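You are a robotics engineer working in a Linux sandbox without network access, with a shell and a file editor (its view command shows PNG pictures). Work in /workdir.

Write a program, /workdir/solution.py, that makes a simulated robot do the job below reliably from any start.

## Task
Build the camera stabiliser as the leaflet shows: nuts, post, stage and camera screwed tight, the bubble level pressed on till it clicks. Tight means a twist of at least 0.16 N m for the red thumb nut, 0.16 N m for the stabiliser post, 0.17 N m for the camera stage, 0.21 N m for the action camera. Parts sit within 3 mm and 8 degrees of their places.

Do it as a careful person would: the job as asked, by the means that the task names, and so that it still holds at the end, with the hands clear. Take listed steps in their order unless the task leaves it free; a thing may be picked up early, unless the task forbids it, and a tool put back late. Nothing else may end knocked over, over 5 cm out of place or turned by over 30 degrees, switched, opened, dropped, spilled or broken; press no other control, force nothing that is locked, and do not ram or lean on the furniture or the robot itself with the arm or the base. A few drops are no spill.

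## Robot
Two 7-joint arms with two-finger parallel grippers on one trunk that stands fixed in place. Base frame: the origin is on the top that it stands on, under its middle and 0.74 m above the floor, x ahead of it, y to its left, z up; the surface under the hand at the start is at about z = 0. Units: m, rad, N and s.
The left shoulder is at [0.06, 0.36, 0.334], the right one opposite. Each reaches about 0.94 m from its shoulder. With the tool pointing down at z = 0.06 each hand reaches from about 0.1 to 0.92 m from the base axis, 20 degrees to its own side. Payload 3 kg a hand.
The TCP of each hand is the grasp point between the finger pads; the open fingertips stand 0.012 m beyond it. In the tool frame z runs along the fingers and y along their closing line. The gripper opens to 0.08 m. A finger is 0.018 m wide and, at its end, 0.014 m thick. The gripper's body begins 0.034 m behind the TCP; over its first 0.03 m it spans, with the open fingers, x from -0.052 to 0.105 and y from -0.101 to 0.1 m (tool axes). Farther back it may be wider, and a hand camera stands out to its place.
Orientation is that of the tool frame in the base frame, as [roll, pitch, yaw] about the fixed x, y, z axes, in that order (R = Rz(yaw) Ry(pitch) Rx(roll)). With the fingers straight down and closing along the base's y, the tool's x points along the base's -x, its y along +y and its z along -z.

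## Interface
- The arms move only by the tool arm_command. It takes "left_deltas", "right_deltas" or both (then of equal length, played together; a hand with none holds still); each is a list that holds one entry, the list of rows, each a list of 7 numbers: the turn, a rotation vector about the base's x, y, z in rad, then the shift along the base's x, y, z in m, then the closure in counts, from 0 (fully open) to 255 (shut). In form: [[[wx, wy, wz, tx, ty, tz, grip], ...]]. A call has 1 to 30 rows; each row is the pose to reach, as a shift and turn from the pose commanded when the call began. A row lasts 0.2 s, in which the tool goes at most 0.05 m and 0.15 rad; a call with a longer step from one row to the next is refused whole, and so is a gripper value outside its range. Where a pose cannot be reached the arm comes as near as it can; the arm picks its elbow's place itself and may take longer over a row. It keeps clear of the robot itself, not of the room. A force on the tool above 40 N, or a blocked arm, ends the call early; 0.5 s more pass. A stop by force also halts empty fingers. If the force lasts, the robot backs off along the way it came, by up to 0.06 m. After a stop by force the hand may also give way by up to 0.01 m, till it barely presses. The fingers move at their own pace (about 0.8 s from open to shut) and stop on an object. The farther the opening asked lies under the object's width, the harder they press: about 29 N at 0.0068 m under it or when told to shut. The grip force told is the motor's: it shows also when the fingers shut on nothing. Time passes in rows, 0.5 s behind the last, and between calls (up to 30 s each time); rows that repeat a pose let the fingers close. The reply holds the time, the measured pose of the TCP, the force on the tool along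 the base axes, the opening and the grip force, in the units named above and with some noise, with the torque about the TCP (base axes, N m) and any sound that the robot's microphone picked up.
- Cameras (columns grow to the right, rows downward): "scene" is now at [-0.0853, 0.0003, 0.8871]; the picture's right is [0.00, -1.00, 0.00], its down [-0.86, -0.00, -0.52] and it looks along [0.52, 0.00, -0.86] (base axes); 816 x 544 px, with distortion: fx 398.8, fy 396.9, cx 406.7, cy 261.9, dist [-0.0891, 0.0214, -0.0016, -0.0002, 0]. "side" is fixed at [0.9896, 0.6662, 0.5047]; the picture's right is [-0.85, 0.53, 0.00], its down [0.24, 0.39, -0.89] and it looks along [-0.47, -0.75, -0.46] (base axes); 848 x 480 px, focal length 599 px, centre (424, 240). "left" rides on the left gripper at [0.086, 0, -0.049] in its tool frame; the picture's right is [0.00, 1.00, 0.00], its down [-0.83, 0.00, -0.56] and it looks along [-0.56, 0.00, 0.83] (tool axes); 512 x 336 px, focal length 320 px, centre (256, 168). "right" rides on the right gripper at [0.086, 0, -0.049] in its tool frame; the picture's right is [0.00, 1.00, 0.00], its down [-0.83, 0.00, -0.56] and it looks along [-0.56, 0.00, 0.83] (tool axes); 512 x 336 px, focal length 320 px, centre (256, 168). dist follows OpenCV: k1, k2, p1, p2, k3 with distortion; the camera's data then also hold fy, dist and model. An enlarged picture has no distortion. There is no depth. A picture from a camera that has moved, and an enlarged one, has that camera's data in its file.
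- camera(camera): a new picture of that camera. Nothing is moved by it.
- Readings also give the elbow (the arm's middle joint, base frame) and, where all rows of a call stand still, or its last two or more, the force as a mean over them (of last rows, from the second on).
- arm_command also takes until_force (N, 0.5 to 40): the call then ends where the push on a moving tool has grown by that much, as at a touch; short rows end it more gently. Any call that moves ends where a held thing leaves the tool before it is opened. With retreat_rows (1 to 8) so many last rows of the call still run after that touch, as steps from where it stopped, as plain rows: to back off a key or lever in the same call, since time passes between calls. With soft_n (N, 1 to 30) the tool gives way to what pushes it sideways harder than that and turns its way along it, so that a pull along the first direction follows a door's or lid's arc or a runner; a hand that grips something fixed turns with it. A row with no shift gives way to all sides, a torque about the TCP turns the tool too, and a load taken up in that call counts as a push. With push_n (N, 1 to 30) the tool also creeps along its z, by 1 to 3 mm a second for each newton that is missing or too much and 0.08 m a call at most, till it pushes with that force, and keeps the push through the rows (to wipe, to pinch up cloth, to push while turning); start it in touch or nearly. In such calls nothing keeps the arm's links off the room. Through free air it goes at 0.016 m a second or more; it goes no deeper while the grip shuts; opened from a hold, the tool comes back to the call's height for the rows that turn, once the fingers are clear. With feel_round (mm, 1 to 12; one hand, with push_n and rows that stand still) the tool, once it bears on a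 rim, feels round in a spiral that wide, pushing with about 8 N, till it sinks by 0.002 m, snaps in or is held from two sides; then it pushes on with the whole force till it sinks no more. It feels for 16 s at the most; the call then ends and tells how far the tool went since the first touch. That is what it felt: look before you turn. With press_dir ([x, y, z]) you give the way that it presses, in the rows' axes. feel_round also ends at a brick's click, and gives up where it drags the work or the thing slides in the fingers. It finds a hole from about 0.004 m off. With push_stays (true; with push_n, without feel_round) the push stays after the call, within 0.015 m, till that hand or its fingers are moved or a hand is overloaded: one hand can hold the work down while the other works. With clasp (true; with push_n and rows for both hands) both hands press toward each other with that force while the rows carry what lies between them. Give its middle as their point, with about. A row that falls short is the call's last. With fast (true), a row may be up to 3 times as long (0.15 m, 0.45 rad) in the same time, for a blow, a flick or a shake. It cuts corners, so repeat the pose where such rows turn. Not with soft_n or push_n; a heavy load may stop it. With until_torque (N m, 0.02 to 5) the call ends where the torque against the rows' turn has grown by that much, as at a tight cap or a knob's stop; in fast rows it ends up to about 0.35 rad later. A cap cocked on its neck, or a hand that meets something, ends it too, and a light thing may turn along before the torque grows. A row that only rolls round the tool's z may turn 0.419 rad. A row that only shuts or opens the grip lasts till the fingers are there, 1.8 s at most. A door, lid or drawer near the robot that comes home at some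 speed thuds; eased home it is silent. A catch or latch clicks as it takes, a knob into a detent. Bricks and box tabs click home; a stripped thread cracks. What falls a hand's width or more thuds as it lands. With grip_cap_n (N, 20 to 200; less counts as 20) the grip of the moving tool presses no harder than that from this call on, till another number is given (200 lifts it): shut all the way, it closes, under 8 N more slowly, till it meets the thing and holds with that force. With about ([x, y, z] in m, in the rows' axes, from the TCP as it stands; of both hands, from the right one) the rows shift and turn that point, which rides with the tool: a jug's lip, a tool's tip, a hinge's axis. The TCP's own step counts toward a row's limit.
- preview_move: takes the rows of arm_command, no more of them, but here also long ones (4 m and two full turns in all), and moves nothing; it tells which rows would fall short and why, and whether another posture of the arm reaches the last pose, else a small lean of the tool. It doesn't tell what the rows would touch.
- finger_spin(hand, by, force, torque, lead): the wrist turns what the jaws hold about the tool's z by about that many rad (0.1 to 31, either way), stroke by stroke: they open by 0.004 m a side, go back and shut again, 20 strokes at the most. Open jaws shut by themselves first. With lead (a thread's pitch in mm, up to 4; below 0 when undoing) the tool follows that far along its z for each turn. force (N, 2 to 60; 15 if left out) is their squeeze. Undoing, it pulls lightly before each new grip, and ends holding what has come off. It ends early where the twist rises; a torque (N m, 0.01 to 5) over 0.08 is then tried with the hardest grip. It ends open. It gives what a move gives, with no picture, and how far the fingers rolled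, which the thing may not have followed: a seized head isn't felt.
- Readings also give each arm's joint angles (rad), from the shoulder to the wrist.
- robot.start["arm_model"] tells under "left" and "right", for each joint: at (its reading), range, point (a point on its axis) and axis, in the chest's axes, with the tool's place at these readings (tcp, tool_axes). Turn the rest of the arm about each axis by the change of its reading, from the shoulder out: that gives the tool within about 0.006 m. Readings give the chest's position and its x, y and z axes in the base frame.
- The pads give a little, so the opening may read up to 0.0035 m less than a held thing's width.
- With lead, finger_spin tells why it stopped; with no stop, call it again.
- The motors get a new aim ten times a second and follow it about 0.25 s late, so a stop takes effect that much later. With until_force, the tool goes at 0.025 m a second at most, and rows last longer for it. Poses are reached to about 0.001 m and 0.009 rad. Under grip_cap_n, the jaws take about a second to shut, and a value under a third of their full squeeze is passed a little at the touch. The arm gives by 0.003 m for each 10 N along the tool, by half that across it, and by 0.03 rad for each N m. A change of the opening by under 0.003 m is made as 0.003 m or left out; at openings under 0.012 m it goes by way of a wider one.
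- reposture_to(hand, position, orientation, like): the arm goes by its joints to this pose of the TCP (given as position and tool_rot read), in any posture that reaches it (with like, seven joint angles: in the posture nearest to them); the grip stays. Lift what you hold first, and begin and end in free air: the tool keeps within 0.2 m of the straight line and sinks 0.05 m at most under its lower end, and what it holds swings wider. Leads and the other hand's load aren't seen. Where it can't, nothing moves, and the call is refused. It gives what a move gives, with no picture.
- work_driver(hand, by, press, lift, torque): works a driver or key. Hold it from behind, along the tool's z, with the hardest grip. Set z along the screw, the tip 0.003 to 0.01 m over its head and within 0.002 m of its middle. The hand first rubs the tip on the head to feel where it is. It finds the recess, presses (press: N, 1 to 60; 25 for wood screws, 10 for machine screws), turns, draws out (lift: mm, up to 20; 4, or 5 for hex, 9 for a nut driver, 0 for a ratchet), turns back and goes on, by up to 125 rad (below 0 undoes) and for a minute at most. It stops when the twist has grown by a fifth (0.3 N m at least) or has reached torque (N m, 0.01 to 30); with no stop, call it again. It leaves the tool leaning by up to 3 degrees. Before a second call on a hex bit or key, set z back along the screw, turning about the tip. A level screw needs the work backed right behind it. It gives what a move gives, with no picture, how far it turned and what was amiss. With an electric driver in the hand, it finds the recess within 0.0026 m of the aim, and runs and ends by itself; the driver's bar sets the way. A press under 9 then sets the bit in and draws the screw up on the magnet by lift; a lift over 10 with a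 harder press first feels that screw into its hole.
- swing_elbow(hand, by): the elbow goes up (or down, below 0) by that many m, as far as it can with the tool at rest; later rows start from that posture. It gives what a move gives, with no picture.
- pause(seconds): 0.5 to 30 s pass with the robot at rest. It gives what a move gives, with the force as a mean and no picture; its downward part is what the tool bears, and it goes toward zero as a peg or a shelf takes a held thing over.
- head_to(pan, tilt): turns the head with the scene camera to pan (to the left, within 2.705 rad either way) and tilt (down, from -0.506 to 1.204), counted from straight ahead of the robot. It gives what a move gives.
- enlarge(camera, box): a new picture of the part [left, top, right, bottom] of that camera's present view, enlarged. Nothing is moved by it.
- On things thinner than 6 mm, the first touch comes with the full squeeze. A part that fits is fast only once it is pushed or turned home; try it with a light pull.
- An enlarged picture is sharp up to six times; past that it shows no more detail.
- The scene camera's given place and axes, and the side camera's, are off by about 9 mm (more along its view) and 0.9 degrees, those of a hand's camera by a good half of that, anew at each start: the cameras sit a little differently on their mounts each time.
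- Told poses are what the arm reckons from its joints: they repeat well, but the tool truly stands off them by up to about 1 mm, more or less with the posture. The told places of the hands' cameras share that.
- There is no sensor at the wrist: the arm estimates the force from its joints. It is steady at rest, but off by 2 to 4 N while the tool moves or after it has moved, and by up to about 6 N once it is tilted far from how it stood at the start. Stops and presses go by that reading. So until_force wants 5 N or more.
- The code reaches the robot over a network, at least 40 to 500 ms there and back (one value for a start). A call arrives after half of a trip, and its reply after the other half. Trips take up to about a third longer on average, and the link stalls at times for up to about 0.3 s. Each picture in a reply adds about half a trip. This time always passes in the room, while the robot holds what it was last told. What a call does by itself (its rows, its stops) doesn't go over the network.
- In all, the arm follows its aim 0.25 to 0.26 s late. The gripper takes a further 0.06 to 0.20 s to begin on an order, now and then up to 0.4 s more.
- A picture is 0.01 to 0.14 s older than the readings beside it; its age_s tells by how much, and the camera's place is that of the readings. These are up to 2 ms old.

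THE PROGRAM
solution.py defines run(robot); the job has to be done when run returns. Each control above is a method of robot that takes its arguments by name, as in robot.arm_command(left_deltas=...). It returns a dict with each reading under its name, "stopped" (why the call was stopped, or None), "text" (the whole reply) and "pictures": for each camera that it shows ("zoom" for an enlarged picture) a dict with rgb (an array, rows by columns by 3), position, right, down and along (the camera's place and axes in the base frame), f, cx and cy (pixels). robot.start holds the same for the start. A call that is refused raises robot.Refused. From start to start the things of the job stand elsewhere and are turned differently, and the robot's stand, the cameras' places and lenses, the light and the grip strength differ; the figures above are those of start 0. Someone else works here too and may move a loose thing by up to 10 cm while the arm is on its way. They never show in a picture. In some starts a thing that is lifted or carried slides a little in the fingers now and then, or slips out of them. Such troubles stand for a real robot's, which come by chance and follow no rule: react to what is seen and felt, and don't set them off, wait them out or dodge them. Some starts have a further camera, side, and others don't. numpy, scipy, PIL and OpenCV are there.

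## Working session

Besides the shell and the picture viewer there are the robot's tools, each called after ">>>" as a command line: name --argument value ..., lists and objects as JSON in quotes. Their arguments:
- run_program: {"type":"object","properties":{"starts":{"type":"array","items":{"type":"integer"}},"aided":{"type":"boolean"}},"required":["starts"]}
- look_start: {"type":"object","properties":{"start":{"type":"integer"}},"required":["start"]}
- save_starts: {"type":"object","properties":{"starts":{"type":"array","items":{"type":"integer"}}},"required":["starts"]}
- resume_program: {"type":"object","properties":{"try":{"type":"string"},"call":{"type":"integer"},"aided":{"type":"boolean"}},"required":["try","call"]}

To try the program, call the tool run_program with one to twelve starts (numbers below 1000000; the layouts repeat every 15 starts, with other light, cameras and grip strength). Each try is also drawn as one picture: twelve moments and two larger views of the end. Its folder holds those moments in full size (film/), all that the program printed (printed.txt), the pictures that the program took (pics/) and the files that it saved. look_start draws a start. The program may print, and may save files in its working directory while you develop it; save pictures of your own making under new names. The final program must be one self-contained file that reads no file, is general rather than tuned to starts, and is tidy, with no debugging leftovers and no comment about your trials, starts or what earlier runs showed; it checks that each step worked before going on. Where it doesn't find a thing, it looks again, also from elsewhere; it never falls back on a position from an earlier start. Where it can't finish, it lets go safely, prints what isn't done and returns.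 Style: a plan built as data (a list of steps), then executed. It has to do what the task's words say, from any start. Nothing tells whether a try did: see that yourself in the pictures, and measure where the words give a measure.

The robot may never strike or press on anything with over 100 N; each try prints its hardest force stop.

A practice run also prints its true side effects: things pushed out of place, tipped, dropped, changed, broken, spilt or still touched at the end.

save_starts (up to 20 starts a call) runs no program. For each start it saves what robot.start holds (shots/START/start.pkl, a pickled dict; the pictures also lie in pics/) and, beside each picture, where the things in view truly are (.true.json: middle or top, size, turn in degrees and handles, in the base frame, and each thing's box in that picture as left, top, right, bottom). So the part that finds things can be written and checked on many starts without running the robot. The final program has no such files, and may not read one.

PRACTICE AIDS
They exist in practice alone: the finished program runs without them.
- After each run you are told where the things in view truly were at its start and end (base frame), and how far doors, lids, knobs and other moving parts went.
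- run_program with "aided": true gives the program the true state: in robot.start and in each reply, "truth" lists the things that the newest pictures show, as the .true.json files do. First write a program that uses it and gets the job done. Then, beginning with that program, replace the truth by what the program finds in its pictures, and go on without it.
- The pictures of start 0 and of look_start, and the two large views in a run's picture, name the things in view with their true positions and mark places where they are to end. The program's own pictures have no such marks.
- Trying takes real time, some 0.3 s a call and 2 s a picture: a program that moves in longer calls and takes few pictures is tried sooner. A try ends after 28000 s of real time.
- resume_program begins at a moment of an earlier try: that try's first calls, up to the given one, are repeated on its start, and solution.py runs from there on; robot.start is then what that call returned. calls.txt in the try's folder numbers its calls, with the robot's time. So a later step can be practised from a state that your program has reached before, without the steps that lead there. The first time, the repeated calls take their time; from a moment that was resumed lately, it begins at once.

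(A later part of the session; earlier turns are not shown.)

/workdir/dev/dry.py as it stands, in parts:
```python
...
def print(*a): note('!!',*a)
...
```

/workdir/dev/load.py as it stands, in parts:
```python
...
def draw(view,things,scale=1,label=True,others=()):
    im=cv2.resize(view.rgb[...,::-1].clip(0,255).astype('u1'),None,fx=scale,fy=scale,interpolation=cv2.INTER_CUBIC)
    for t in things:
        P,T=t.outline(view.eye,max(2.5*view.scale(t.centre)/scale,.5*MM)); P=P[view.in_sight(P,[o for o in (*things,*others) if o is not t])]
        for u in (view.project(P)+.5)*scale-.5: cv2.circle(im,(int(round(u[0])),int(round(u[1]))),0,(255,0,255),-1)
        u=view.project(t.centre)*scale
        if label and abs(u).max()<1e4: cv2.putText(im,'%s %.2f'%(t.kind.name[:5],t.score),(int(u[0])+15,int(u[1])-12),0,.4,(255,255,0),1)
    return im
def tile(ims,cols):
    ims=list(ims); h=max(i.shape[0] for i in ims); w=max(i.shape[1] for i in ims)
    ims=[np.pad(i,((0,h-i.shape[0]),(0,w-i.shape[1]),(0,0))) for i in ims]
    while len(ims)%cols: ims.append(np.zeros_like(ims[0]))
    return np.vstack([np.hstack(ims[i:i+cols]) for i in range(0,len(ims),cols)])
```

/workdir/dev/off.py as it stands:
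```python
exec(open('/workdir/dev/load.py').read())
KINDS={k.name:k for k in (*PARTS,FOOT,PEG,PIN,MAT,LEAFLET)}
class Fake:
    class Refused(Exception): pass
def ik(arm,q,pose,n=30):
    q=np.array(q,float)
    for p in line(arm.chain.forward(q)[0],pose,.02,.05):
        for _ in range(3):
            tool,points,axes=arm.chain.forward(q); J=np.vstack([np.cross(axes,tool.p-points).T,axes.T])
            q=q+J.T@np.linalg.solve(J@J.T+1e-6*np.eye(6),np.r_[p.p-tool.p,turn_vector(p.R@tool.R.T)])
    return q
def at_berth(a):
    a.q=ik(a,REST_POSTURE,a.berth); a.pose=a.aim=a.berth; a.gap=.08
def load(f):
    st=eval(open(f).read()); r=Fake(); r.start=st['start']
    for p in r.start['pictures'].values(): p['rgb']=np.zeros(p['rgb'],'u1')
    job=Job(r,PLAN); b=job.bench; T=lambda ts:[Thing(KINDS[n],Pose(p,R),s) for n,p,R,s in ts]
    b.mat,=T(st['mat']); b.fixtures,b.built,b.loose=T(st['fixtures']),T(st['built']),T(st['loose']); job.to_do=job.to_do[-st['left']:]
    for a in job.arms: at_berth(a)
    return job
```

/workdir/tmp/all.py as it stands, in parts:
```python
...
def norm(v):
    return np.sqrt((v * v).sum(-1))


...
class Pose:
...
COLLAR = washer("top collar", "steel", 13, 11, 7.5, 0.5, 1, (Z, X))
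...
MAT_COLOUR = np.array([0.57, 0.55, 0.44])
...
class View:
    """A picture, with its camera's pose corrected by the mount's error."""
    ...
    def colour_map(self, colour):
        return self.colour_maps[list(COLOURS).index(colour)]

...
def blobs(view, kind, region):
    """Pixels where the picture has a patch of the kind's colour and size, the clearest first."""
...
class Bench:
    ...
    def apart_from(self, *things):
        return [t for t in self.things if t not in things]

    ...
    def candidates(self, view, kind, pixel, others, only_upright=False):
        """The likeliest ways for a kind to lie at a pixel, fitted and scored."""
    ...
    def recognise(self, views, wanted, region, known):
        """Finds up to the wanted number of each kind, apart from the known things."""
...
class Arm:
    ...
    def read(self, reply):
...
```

```bash
cd /workdir; cat >> dev/load.py <<'E'
import json
def pics(run):
    out=[]
    for f in sorted(glob.glob(run+'/pics/*.json'),key=lambda f:int(os.path.basename(f).split('_')[0])):
        d=json.load(open(f))
        if 'position' in d: d['file']=f[:-5]+'.png'; out.append(d)
    return out
def view_of(d,mount=Pose(),col=MAT_COLOUR*255):
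    return View({**d,'rgb':cv2.imread(d['file'])[...,::-1]},mount,np.array(col))
E
python - <<'E'
exec(open('/workdir/dev/load.py').read())
P=pics('runs/018_start17')
for d in P[-32:]: print(d['file'][-12:],d['position'],d['f'])
E
grep -c enlarge runs/018_start17/calls.txt; tail -3 runs/018_start17/calls.txt; ls runs/018_start17/pics/*.json | wc -l; grep -n "^ *65[4-8] " runs/018_start17/log.txt | head -3; ls runs/018_start17/v06[5-9]* runs/018_start17/v07*
```

```text
665_zoom.png [0.4139, -0.0206, 0.2819] 507.4
671_zoom.png [0.4142, -0.0198, 0.2808] 507.4
680_zoom.png [-0.0834, 0.0, 0.889] 1092.0
681_zoom.png [-0.0834, 0.0, 0.889] 1105.4
683_zoom.png [0.4569, 0.311, 0.1754] 320.1
685_zoom.png [0.5657, 0.3924, 0.1423] 758.9
687_zoom.png [0.6035, 0.3844, 0.1295] 1222.4
694_zoom.png [0.415, 0.0226, 0.2822] 513.8
699_zoom.png [0.4159, 0.0226, 0.2803] 505.0
708_zoom.png [-0.0834, 0.0, 0.889] 1092.0
709_zoom.png [-0.0834, 0.0, 0.889] 1105.4
710_zoom.png [-0.0834, 0.0, 0.889] 748.8
713_zoom.png [0.4561, 0.3112, 0.1761] 320.1
715_zoom.png [0.5305, 0.3761, 0.1508] 762.4
721_zoom.png [-0.0834, 0.0, 0.889] 1092.0
722_zoom.png [-0.0834, 0.0, 0.889] 1105.4
724_zoom.png [0.4554, 0.3109, 0.1752] 320.1
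726_zoom.png [0.5644, 0.3935, 0.1419] 762.9
728_zoom.png [0.6052, 0.383, 0.1302] 1250.8
735_zoom.png [0.4247, 0.0458, 0.2819] 546.0
737_zoom.png [0.4263, 0.0446, 0.2809] 541.0
741_zoom.png [0.4267, 0.0445, 0.28] 537.4
743_zoom.png [0.4234, 0.0471, 0.2735] 532.2
752_zoom.png [-0.0834, 0.0, 0.889] 1092.0
753_zoom.png [-0.0834, 0.0, 0.889] 1105.4
754_zoom.png [-0.0834, 0.0, 0.889] 748.8
757_zoom.png [0.4559, 0.3106, 0.175] 320.1
759_zoom.png [0.5322, 0.3763, 0.1498] 762.4
765_zoom.png [-0.0834, 0.0, 0.889] 1092.0
766_zoom.png [-0.0834, 0.0, 0.889] 1105.4
768_zoom.png [0.4557, 0.3095, 0.1748] 320.1
770_zoom.png [0.5284, 0.2057, 0.1506] 762.4
161
715 1294.7 s arm_command
716 1296.0 s arm_command
717 1299.2 s reposture_to
166
1034:  654 1197.8   mat [506.1   0.4   0. ] yaw 90.0 tilt 0.0 s0.51
1035:  654 1197.8   leaflet [269.3   3.3   0.1] yaw 90.5 tilt 0.0 s0.61
1036:  654 1197.8   wooden peg [419.6 275.7  12. ] yaw -1.8 tilt 0.0 s0.52
runs/018_start17/v0654_130_survey.jpg
runs/018_start17/v0654_131_survey.jpg
runs/018_start17/v0654_132_survey.jpg
runs/018_start17/v0658_133_failed_examine.jpg
runs/018_start17/v0658_134_failed_examine.jpg
runs/018_start17/v0665_135_survey.jpg
runs/018_start17/v0665_136_survey.jpg
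runs/018_start17/v0669_137_examine.jpg
runs/018_start17/v0669_138_examine.jpg
runs/018_start17/v0674_139_grip.jpg
runs/018_start17/v0680_140_line_up.jpg
runs/018_start17/v0680_141_line_up.jpg
runs/018_start17/v0686_142_failed_line_up.jpg
runs/018_start17/v0686_143_failed_line_up.jpg
runs/018_start17/v0697_144_survey.jpg
runs/018_start17/v0697_145_survey.jpg
runs/018_start17/v0697_146_survey.jpg
runs/018_start17/v0701_147_failed_examine.jpg
runs/018_start17/v0701_148_failed_examine.jpg
runs/018_start17/v0708_149_survey.jpg
runs/018_start17/v0708_150_survey.jpg
runs/018_start17/v0712_151_failed_examine.jpg
runs/018_start17/v0712_152_failed_examine.jpg
```

```bash
cd /workdir; cat > dev/q1.py <<'E'
exec(open('/workdir/dev/off.py').read())
J=load('runs/018_start17/state14.txt'); st=eval(open('runs/018_start17/state14.txt').read())
P={d['file'][-12:-9]:d for d in pics('runs/018_start17')}
m,col=st['cams'][1]; ims=[]
for k in ('713','757','768'):
    v=view_of(P[k],Pose(*m),col); b=J.bench
    place=np.array([.563,.311,.017]); col_t=next(t for t in b.loose if t.kind is COLLAR)
    others=b.apart_from(col_t)
    px=blobs(v,COLLAR,lambda p:norm((p-place)[...,:2])<.115)
    print(k,px.round(0).tolist())
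    ts=[]
    for p in px[:11]:
        c=b.candidates(v,COLLAR,p,others,True)[0]; c2=b.candidates(v,COLLAR,p,others)[0]; ts.append(c2); print('  ',c.centre*1000,round(c.score,2),c2.centre*1000,round(c2.score,2))
    print([ (t.centre,t.score) for t in b.recognise([v],{COLLAR:1},lambda p:norm((p-place)[...,:2])<.115,others)])
    ims.append(draw(v,ts)); ims.append(cv2.cvtColor((v.colour_map('steel')*255).astype('u1'),cv2.COLOR_GRAY2BGR))
cv2.imwrite('tmp/m.png',tile(ims,2))
E
python dev/q1.py
```

```text
713 [[276.0, 150.0], [289.0, 88.0], [208.0, 118.0], [59.0, 131.0], [273.0, 247.0], [189.0, 247.0], [140.0, 250.0]]
   [556.878 334.371  17.5  ] 0.16 [546.231 327.461  24.988] 0.26
   [520.206 329.339  17.5  ] 0.11 [515.534 328.413  24.971] 0.18
   [537.963 284.67   17.5  ] 0.1 [528.699 292.219  25.203] 0.42
   [540.162 208.183  17.5  ] 0.08 [540.162 208.183  17.5  ] 0.08
   [634.564 329.79   17.5  ] 0.08 [623.795 320.383  24.945] 0.1
   [634.831 267.773  17.5  ] 0.05 [626.188 270.606  25.015] 0.06
   [635.073 230.15   17.5  ] 0.05 [635.073 230.15   17.5  ] 0.05
[(array([0.529, 0.292, 0.025]), np.float64(0.41705980257390374))]
757 [[271.0, 154.0], [287.0, 92.0], [206.0, 118.0], [53.0, 128.0], [180.0, 248.0], [271.0, 248.0]]
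   [561.026 313.724  17.5  ] 0.21 [546.22  327.598  25.018] 0.26
   [520.045 329.048  17.5  ] 0.11 [522.957 339.547  25.107] 0.19
   [534.522 289.519  17.5  ] 0.1 [530.287 292.051  25.306] 0.32
   [539.837 207.048  17.5  ] 0.07 [539.837 207.048  17.5  ] 0.07
   [634.803 268.179  17.5  ] 0.05 [625.851 270.521  25.031] 0.07
   [634.247 329.457  17.5  ] 0.08 [623.462 320.163  24.979] 0.12
[(array([0.53 , 0.292, 0.025]), np.float64(0.3232876016833788))]
768 [[273.0, 150.0], [290.0, 89.0], [205.0, 121.0], [53.0, 124.0], [179.0, 247.0], [270.0, 244.0]]
   [556.522 333.671  17.5  ] 0.15 [551.804 327.277  25.066] 0.26
   [520.194 328.927  17.5  ] 0.13 [515.476 328.016  24.952] 0.19
   [538.091 284.319  17.5  ] 0.13 [530.091 291.857  25.236] 0.43
   [540.001 207.94   17.5  ] 0.1 [540.001 207.94   17.5  ] 0.1
   [634.485 267.55   17.5  ] 0.06 [625.335 269.814  25.11 ] 0.07
   [634.235 329.364  17.5  ] 0.07 [623.121 321.85   24.946] 0.09
[(array([0.53 , 0.292, 0.025]), np.float64(0.43114972362410636))]
```

View /workdir/tmp/m.png

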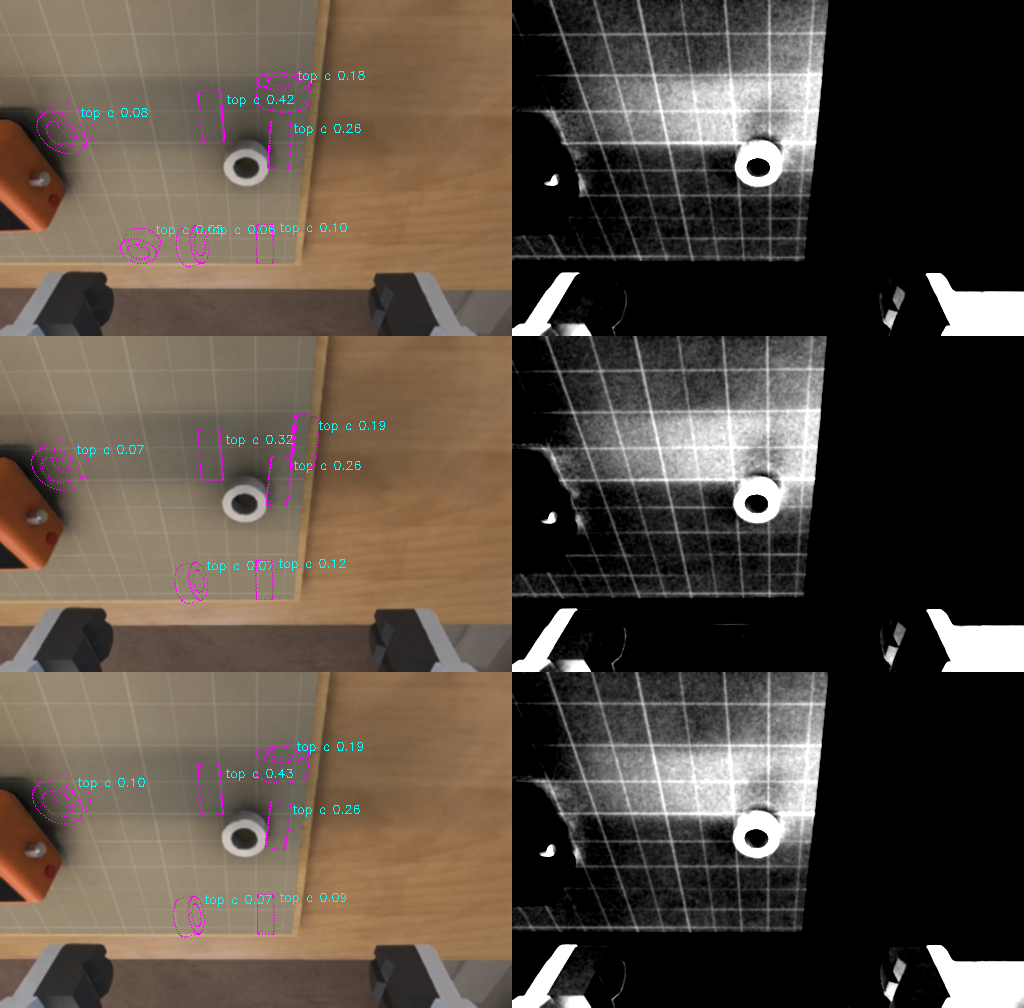

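```bash
cd /workdir; grep -n "^ *5\(1[5-9]\|2[0-9]\) " runs/018_start17/log.txt | grep " \. \|FAILED" | cut -c1-260; echo; grep -n -B6 -A6 "REFUSED" runs/018_start28/log.txt | cut -c1-260
```

```text
791:  515  937.7    . l  n1 g255 p [317.  241.5  23. ] yaw -122.8 tilt 20.1 F [-0.4, 0.3, 0.5] T [0.18, -0.14, 0.18] gap 23.4 gf 43 el 0.62 q  
793:  516  939.1   . l  n3 g255 p [317.  240.6  42.9] yaw -122.8 tilt 20.1 F [-0.7, -1.7, -1.7] T [0.37, -0.22, -0.18] gap 23.4 gf 44 el 0.64 q  
794:  517  940.2   . l  n2 g255 p [316.8 241.3  78.1] yaw -122.7 tilt 20.1 F [0.6, 0.2, -1.9] T [0.08, -0.15, -0.09] gap 23.4 gf 44 el 0.65 q  
795:  518  946.7  . l  n29 g255 p [440.3  -3.3 198. ] yaw 102.6 tilt 69.8 F [-2.2, 1.6, -1.3] T [-0.28, -0.26, 0.34] gap 23.4 gf 44 el 0.64 q [0.6 0.1 0.  2.5 2.2 0.9 0.4] 
800:  519  946.7    FAILED the work is not where it was
801:  519  946.7   FAILED the work is not where it was
803:  520  949.3   . l  n6 g255 p [440.2  -3.2 249. ] yaw 102.3 tilt 69.7 F [-3.0, 1.9, -3.1] T [-0.45, -0.37, 0.47] gap 23.4 gf 44 el 0.65 q  
805:  521  956.3    . l  n30 g255 p [ 415.2 -180.2  207.3] yaw -133.0 tilt 11.1 F [-1.4, -0.3, -1.3] T [0.15, -0.24, 0.18] gap 23.4 gf 45 el 0.59 q [ 0.8  0.4  0.1  1.9  0.2  0.8 -1.5] 
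806:  522  960.3    . l  n17 g255 p [ 404.4 -250.9   70.4] yaw 133.3 tilt 20.6 F [2.3, -1.5, -1.7] T [0.28, -0.1, -0.05] gap 23.4 gf 44 el 0.41 q [ 0.9  1.1  0.3  1.  -0.2  1.4 -2.8] 
807:  523  962.4    . l  n4 g255 _force=8 p [ 404.5 -251.2   36.9] yaw 132.9 tilt 20.4 F [0.0, -0.3, 1.8] T [0.09, -0.25, 0.06] gap 23.4 gf 44 el 0.39 q  
808:  524  963.5    . l  n1 g142 p [ 404.7 -251.    35.9] yaw 132.8 tilt 20.7 F [0.8, -0.2, -0.9] T [0.04, -0.08, -0.17] gap 35.4 gf 0 el 0.39 q  
809:  525  964.8    . l  n3 g142 p [ 417.2 -265.3   86.7] yaw 132.7 tilt 20.8 F [0.9, 0.2, 0.0] T [0.12, -0.26, -0.01] gap 35.4 gf 0 el 0.38 q  
811:  526  966.5   . l  n5 g142 p [ 416.6 -263.8  241.8] yaw 133.2 tilt 20.3 F [0.2, -0.6, 0.0] T [0.22, -0.12, -0.12] gap 35.4 gf 0 el 0.41 q  left hand out of reach, approached as far as the arm can: row 5 (row 5: the arm is stretched; short by 0.039 m and 0
812:  527  968.6   . l  n3 g142 p [ 381.7 -201.7  340.9] yaw 133.6 tilt 19.7 F [2.2, 0.3, -0.1] T [0.01, 0.01, -0.19] gap 35.4 gf 0 el 0.55 q  
813:  528  973.5   . l repo n1 g0 p [359.8 619.1 359.4] yaw 34.5 tilt 0.1 F [1.8, -1.2, 0.1] T [0.12, 0.01, 0.01] gap 35.4 gf 0 el 0.65 q  

71-   36   75.2  > free_hands
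72-   37   76.7   . r  n1 g25 p [ 614.5 -152.2   81. ] yaw -105.0 tilt 0.1 F [0.3, 0.0, -0.5] T [0.11, -0.07, 0.14] gap 72.0 gf 0 el 0.51 q  
73-   38   78.0   . r  n3 g25 p [ 614.5 -152.5  135.7] yaw -105.0 tilt 0.1 F [-1.6, 0.6, -0.8] T [-0.01, -0.32, -0.13] gap 72.0 gf 0 el 0.53 q  
74-   38   78.0  > survey
75-   39   79.5   . r  n4 g25 p [ 614.  -152.4  280.6] yaw -105.0 tilt 0.2 F [0.2, 0.4, -0.8] T [-0.02, -0.1, 0.01] gap 72.0 gf 0 el 0.57 q  
76-   40   80.8   . r  n3 g25 p [ 613.4 -152.   380.4] yaw -105.0 tilt 0.1 F [-0.1, 0.1, -0.4] T [0.06, -0.16, -0.2] gap 72.0 gf 0 el 0.57 q  
77:   41   80.8   REFUSED reposture_to it found no way there; nothing moved
78-   41   80.8  > free_hands
79-   42   82.0   . r  n1 g0 p [ 613.5 -151.9  380.3] yaw -104.9 tilt 0.1 F [0.0, 0.1, -0.1] T [-0.06, -0.17, -0.15] gap 80.0 gf 0 el 0.57 q  
80-   43   83.3   . r  n3 g0 p [ 613.4 -151.5  435. ] yaw -104.9 tilt 0.1 F [-0.3, 0.8, -0.4] T [-0.04, -0.08, 0.01] gap 80.0 gf 0 el 0.58 q  
81-   43   83.3  > survey
82-   44   84.1   . r  n1 g0 p [ 613.3 -151.5  435.4] yaw -104.9 tilt 0.1 F [-0.3, 1.2, 0.0] T [-0.2, 0.04, -0.03] gap 80.0 gf 0 el 0.58 q  
83-   45   85.0   . r  n1 g0 p [ 613.3 -151.5  435.4] yaw -105.0 tilt 0.1 F [-0.3, 1.3, -0.1] T [-0.21, 0.05, -0.03] gap 80.0 gf 0 el 0.58 q  
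```

```bash
cd /workdir; grep "^ *\(3[6-9][0-9]\|4[01][0-9]\) " runs/018_start25/log.txt | grep -v "^.\{13\} *>" | cut -c1-200 | head -70
```

```text
  360  693.2   likeness measure_load 0.49 bubble level [630.8  57.7  68.2] yaw 0.1 tilt 0.6 s0.52 | err [-0.3  3.6  2.4] true yaw 126.0 tilt 0
  361  696.9    . l  n13 g255 p [ 382.4 -159.5   62.4] yaw -90.1 tilt 0.5 F [-0.2, 0.2, 0.4] T [-0.08, 0.05, -0.18] gap 20.8 gf 30 el 0.54 q [ 0.6  0.6  0.4  2.  -0.4  0.6 -0.3] 
  362  699.3    . l  n4 g255 _force=8 p [ 382.5 -159.    28.3] yaw -90.1 tilt 0.5 F [-0.3, 0.0, 0.8] T [0.08, -0.13, -0.03] gap 20.8 gf 29 el 0.52 q  stopped in row 4: F was asked; the commanded pose 
  363  700.4    . l  n1 g150 p [ 382.5 -159.    28.2] yaw -90.1 tilt 0.5 F [-0.3, 0.2, 0.5] T [0.08, -0.13, -0.03] gap 32.9 gf 0 el 0.52 q  
  364  701.9    . l  n3 g150 p [ 382.3 -158.9   83.1] yaw -90.1 tilt 0.5 F [-0.1, -0.5, -1.4] T [-0.02, -0.22, -0.22] gap 32.9 gf 0 el 0.55 q  
  364  701.9  === STEP 10 screw on the post wall 1781
  365  705.5    . l  n13 g0 p [329.7 199.7 289.3] yaw 0.0 tilt 0.3 F [0.6, -0.1, -1.5] T [-0.02, -0.25, -0.19] gap 80.0 gf 0 el 0.62 q [ 0.3 -0.7  0.3  2.8  0.2  1.   0.4] 
  367  709.9    . l  n13 g0 p [413.2 144.6 255.8] yaw 90.0 tilt 0.3 F [0.3, 0.4, -0.1] T [-0.23, -0.05, -0.15] gap 80.0 gf 0 el 0.65 q [-0.1 -0.4  0.7  2.6  0.3  0.9  1.9] 
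  368  709.9    stabiliser post [411. 201.  12.] yaw -1.0 tilt 0.0 s0.55 | err [ 1.   1.  -0.5] true yaw 90.0 tilt 0
  369  713.8    . l  n3 g165 p [410.8 200.9 212.7] yaw 89.0 tilt 0.3 F [0.7, -0.4, -1.0] T [0.02, 0.06, -0.1] gap 28.5 gf 0 el 0.65 q  
  370  713.8    likeness grip 0.58 stabiliser post [410.8 201.   12.1] yaw -1.0 tilt 0.0 s0.55 | err [ 0.8  1.  -0.4] true yaw 90.0 tilt 0
  371  715.2    . l  n1 g165 p [410.9 201.6 203.2] yaw 88.9 tilt 0.3 F [0.7, 0.4, -0.8] T [-0.11, -0.14, -0.06] gap 28.5 gf 0 el 0.65 q  
  372  717.7    . l  n5 g165 _force=8 p [411.  201.2 158.1] yaw 88.9 tilt 0.3 F [0.0, -0.1, -0.6] T [-0.1, -0.27, -0.07] gap 28.5 gf 0 el 0.66 q  
  373  719.0    . l  n1 g255 p [410.9 201.2 158.2] yaw 88.9 tilt 0.3 F [0.0, -0.4, -0.4] T [-0.08, -0.28, -0.06] gap 13.9 gf 30 el 0.66 q  
  373  719.0    grasp [411. 201. 158.] yaw -91.0 tilt 180.0 gap 28 margin 18 cost 0.00 load [ -0.4   0.  146.1] yaw -90.1 tilt 179.7
  374  720.4   . l  n3 g255 p [410.6 201.4 178.3] yaw 89.0 tilt 0.3 F [0.1, -0.3, -1.9] T [0.14, -0.07, -0.21] gap 13.9 gf 30 el 0.66 q  
  375  721.5   . l  n2 g255 p [410.6 201.4 213.4] yaw 88.9 tilt 0.3 F [-0.1, -0.3, -2.0] T [-0.06, -0.05, -0.16] gap 13.9 gf 30 el 0.65 q  
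  376  725.2  . l  n15 g255 p [495.8  -0.7 211.1] yaw 14.6 tilt 0.6 F [-0.2, -0.1, -1.3] T [-0.14, -0.02, -0.13] gap 13.9 gf 30 el 0.62 q [ 0.   0.3  0.7  2.1 -0.2  0.8  1.1] 
  377  726.7  . l  n3 g255 p [497.   -0.6 211.8] yaw 61.5 tilt 0.4 F [-0.8, -0.7, 0.3] T [0.03, -0.19, -0.08] gap 13.9 gf 30 el 0.62 q  
  378  726.7    likeness measure_load 0.49 stabiliser post [495.7  -0.9  66.9] yaw -28.3 tilt 0.5 s0.55 | err [1.  0.6 1.4] true yaw 63.0 tilt 0
  378  726.7    work [48  5  0 16  0 23  0 58  0]
  378  726.7    tip [496.    0.3  35.5] home [497.7   2.3 168.7] yaw -118.4 tilt 179.6 load [  1.5   0.8 144.7] yaw -90.1 tilt 179.6 foot [496.    0.3  12. ] yaw 89.6 tilt 0.0
  379  728.7   . l  n3 g255 p [497.2   2.4 182.7] yaw 61.5 tilt 0.3 F [-0.2, 0.6, -1.6] T [-0.06, -0.17, -0.03] gap 13.9 gf 30 el 0.62 q  
  380  729.9   . l  n3 g255 _force=8 p [497.5   2.5 181.7] yaw 61.6 tilt 0.2 F [-0.7, 0.8, -0.9] T [-0.04, -0.23, -0.04] gap 13.9 gf 30 el 0.62 q  stopped in row 3: F was asked; the commanded pose now
  381  731.2   . l  n3 g255 p [498.2   3.2 210.6] yaw 61.6 tilt 0.3 F [0.0, -0.6, -1.7] T [0.05, -0.23, -0.14] gap 13.9 gf 30 el 0.62 q  
  382  731.2    likeness measure_load 0.50 stabiliser post [496.3   2.6  66.4] yaw -28.4 tilt 0.5 s0.55 | err [ 0.6 -0.   1.9] true yaw 63.0 tilt 0
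  382  731.2    work [49  4  0 16  0 21  0 55  0]
  383  732.7    . l  n1 g255 p [498.    3.  208.9] yaw 61.6 tilt 0.8 F [0.1, -0.9, -1.7] T [-0.01, -0.22, -0.11] gap 13.9 gf 30 el 0.62 q  
  384  732.7    likeness measure_load 0.54 stabiliser post [496.3   1.1  64.9] yaw -28.4 tilt 0.2 s0.55 | err [0.5 0.1 1.4] true yaw 63.0 tilt 1
  384  732.7    work [47  3  0 17  0 22  0 59  0]
  384  732.7    tip [495.9   0.4  35.5] home [498.    2.9 167.7] yaw -118.4 tilt 179.2 load [  1.8   2.2 143.7] yaw -90.1 tilt 179.2 foot [495.9   0.3  12. ] yaw 89.6 tilt 0.0
  385  734.8   . l  n3 g255 p [497.3   2.8 181.6] yaw 61.5 tilt 0.8 F [1.1, 0.1, -1.4] T [-0.01, -0.06, -0.01] gap 13.9 gf 30 el 0.62 q  
  386  736.0   . l  n3 g255 _force=8 p [498.    2.6 181.5] yaw 61.5 tilt 0.8 F [1.0, 0.4, -0.4] T [-0.08, 0.08, -0.05] gap 13.9 gf 30 el 0.62 q  stopped in row 2: F was asked; the commanded pose now l
  387  753.3   . l  n3 g255 push_n=8 _round=4 p [498.5   3.8 180.1] yaw 61.8 tilt 1.2 F [-1.0, -0.9, 4.6] T [-0.09, 0.05, -0.21] gap 13.9 gf 30 el 0.62 q  the left tool went since the first touch: [0.
  388  754.5   . l  n3 g255 _force=8 p [498.2   4.  179.8] yaw 61.8 tilt 1.2 F [-0.4, -0.8, -0.3] T [0.1, -0.08, -0.02] gap 13.9 gf 30 el 0.62 q  stopped in row 2: F was asked; the commanded pose now 
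  389  755.8   . l  n3 g255 p [498.2   4.4 209.6] yaw 61.3 tilt 0.6 F [-0.5, 1.1, -0.3] T [-0.13, -0.16, -0.26] gap 13.9 gf 30 el 0.62 q  
  390  755.8    likeness measure_load 0.50 stabiliser post [496.5   2.   67.2] yaw -28.6 tilt 0.2 s0.55 | err [0.7 0.1 1.7] true yaw 70.0 tilt 0
  390  755.8    work [47  4  0 18  0 23  0 59  0]
  391  757.2    . l  n1 g255 p [497.9   4.1 208.3] yaw 61.3 tilt 0.2 F [-0.8, 0.8, 0.2] T [-0.1, -0.2, -0.15] gap 13.9 gf 29 el 0.62 q  
  392  757.2    likeness measure_load 0.50 stabiliser post [496.7   3.   66. ] yaw -28.6 tilt 0.5 s0.55 | err [ 0.7 -0.7  1.5] true yaw 70.0 tilt 0
  392  757.2    work [47  4  0 17  0 22  0 57  0]
  393  758.7    . l  n1 g255 p [498.    4.2 208.1] yaw 60.8 tilt 0.2 F [-0.7, 0.8, 0.3] T [-0.08, -0.16, -0.21] gap 13.9 gf 30 el 0.62 q  
  394  758.7    likeness measure_load 0.50 stabiliser post [496.6   3.   65.8] yaw -29.1 tilt 0.5 s0.55 | err [ 0.6 -0.6  2.3] true yaw 70.0 tilt 0
  394  758.7    work [48  4  0 16  0 23  0 57  0]
  395  760.3    . l  n1 g255 p [497.9   4.2 208. ] yaw 60.8 tilt 0.2 F [-0.7, 0.8, 0.4] T [-0.07, -0.16, -0.21] gap 13.9 gf 30 el 0.62 q  
  395  760.3    tip [496.1  -0.   35.5] home [498.5   3.  165.9] yaw -119.2 tilt 179.4 load [  3.    1.8 141.9] yaw -90.1 tilt 179.4 foot [496.1   0.3  12. ] yaw 89.6 tilt 0.0
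  396  761.8   . l  n3 g255 p [497.8   3.9 180.1] yaw 60.8 tilt 0.2 F [-1.1, 0.4, -1.0] T [-0.06, -0.02, 0.06] gap 13.9 gf 30 el 0.62 q  
  397  763.4   . l  n4 g255 p [498.4   2.4 180.6] yaw 60.8 tilt 0.2 F [-0.2, 0.0, -1.1] T [-0.05, -0.14, -0.05] gap 13.9 gf 30 el 0.62 q  
  398  764.9   . l  n4 g255 p [498.5   1.9 180.4] yaw 60.8 tilt 0.2 F [-0.3, -0.3, -0.6] T [-0.04, -0.16, -0.1] gap 13.9 gf 30 el 0.61 q  
  399  766.1   . l  n3 g255 _force=8 p [499.    1.8 179.6] yaw 60.8 tilt 0.2 F [0.0, -0.5, 0.1] T [-0.07, -0.15, 0.05] gap 13.9 gf 30 el 0.61 q  stopped in row 3: F was asked; the commanded pose now l
  400  783.4   . l  n3 g255 push_n=8 _round=5 p [495.    4.8 178.2] yaw 60.6 tilt 1.1 F [1.1, -1.7, 7.0] T [-0.31, -0.31, -0.19] gap 13.6 gf 30 el 0.62 q  the left tool went since the first touch: [-0
  401  784.6   . l  n3 g255 _force=8 p [494.5   5.2 178. ] yaw 60.6 tilt 0.8 F [0.1, -0.4, -0.4] T [-0.09, -0.06, -0.04] gap 13.6 gf 30 el 0.62 q  stopped in row 3: F was asked; the commanded pose now
  402  785.9   . l  n3 g255 p [494.5   6.9 207.2] yaw 60.6 tilt 0.2 F [0.6, -0.6, -2.7] T [0.14, 0.14, -0.28] gap 13.6 gf 30 el 0.63 q  
  403  785.9    likeness measure_load 0.50 stabiliser post [494.6   5.2  66.6] yaw -29.4 tilt 0.5 s0.55 | err [ 0.9 -0.1  1.1] true yaw 72.0 tilt 0
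  403  785.9    work [47  4  0 17  0 23  0 58  0]
  404  787.5    . l  n1 g255 p [497.8   3.8 205.7] yaw 60.6 tilt 1.0 F [0.1, 0.1, -2.5] T [-0.15, -0.08, -0.11] gap 13.6 gf 30 el 0.62 q  
  405  787.5    likeness measure_load 0.50 stabiliser post [495.6   4.4  65.7] yaw -29.3 tilt 1.3 s0.55 | err [ 0.  -0.4  2.2] true yaw 72.0 tilt 1
  405  787.5    work [49  4  0 16  0 20  0 58  0]
  406  789.0    . l  n1 g255 p [498.    5.1 205.6] yaw 60.5 tilt 0.6 F [-0.1, -0.3, -2.7] T [0.07, -0.17, -0.1] gap 13.6 gf 30 el 0.62 q  
  407  789.0    likeness measure_load 0.51 stabiliser post [495.8   4.2  65.3] yaw -29.4 tilt 0.7 s0.55 | err [0.2 0.2 1.8] true yaw 72.0 tilt 1
  407  789.0    work [47  4  0 16  0 23  0 60  0]
  408  790.6    . l  n1 g255 p [498.    4.7 205.4] yaw 60.6 tilt 0.7 F [0.0, -0.3, -2.6] T [0.08, -0.14, -0.11] gap 13.6 gf 30 el 0.62 q  
  408  790.6    tip [496.    0.2  35.5] home [498.5   3.3 163.9] yaw -119.4 tilt 179.3 load [  2.2   0.6 140. ] yaw -90.1 tilt 179.3 foot [496.    0.4  12. ] yaw 89.5 tilt 0.0
  409  792.2   . l  n3 g255 p [498.    4.6 178. ] yaw 60.6 tilt 0.7 F [0.0, 1.1, -1.8] T [-0.21, -0.11, -0.08] gap 13.6 gf 30 el 0.61 q  
  410  793.7   . l  n4 g255 p [498.9   2.7 178.8] yaw 60.6 tilt 0.6 F [-0.2, 0.2, -1.4] T [-0.27, -0.01, 0.06] gap 13.6 gf 30 el 0.61 q  
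  411  795.2   . l  n4 g255 p [499.5   1.9 178.5] yaw 60.6 tilt 0.6 F [-0.8, -0.4, -1.8] T [-0.06, -0.24, 0.0] gap 13.6 gf 30 el 0.61 q  
  412  796.4   . l  n3 g255 _force=8 p [499.6   1.6 177.8] yaw 60.6 tilt 0.7 F [-0.4, 0.2, -0.9] T [-0.13, -0.04, -0.1] gap 13.6 gf 30 el 0.61 q  stopped in row 3: F was asked; the commanded pose now 
  413  814.8   . l  n3 g255 push_n=8 _round=6 p [495.9   0.3 169.4] yaw 60.5 tilt 0.8 F [1.3, 0.4, 0.6] T [-0.13, 0.09, -0.03] gap 13.6 gf 30 el 0.61 q  the left tool went since the first touch: [-0.0
  414  816.1   . l  n2 g255 _force=8 p [496.5   0.1 169.4] yaw 60.5 tilt 0.9 F [0.3, 1.0, 0.4] T [-0.16, -0.08, -0.01] gap 13.6 gf 30 el 0.61 q  stopped in row 2: F was asked; the commanded pose now l
  415  822.9   . l  n30 g255 torque=0.22 p [493.2  -4.3 168.4] yaw -176.4 tilt 0.8 F [0.5, 2.7, -1.7] T [-0.25, -0.11, -0.08] gap 13.6 gf 30 el 0.57 q [-0.4  0.6  1.1  2.1 -0.7  0.9 -1.9] 
```

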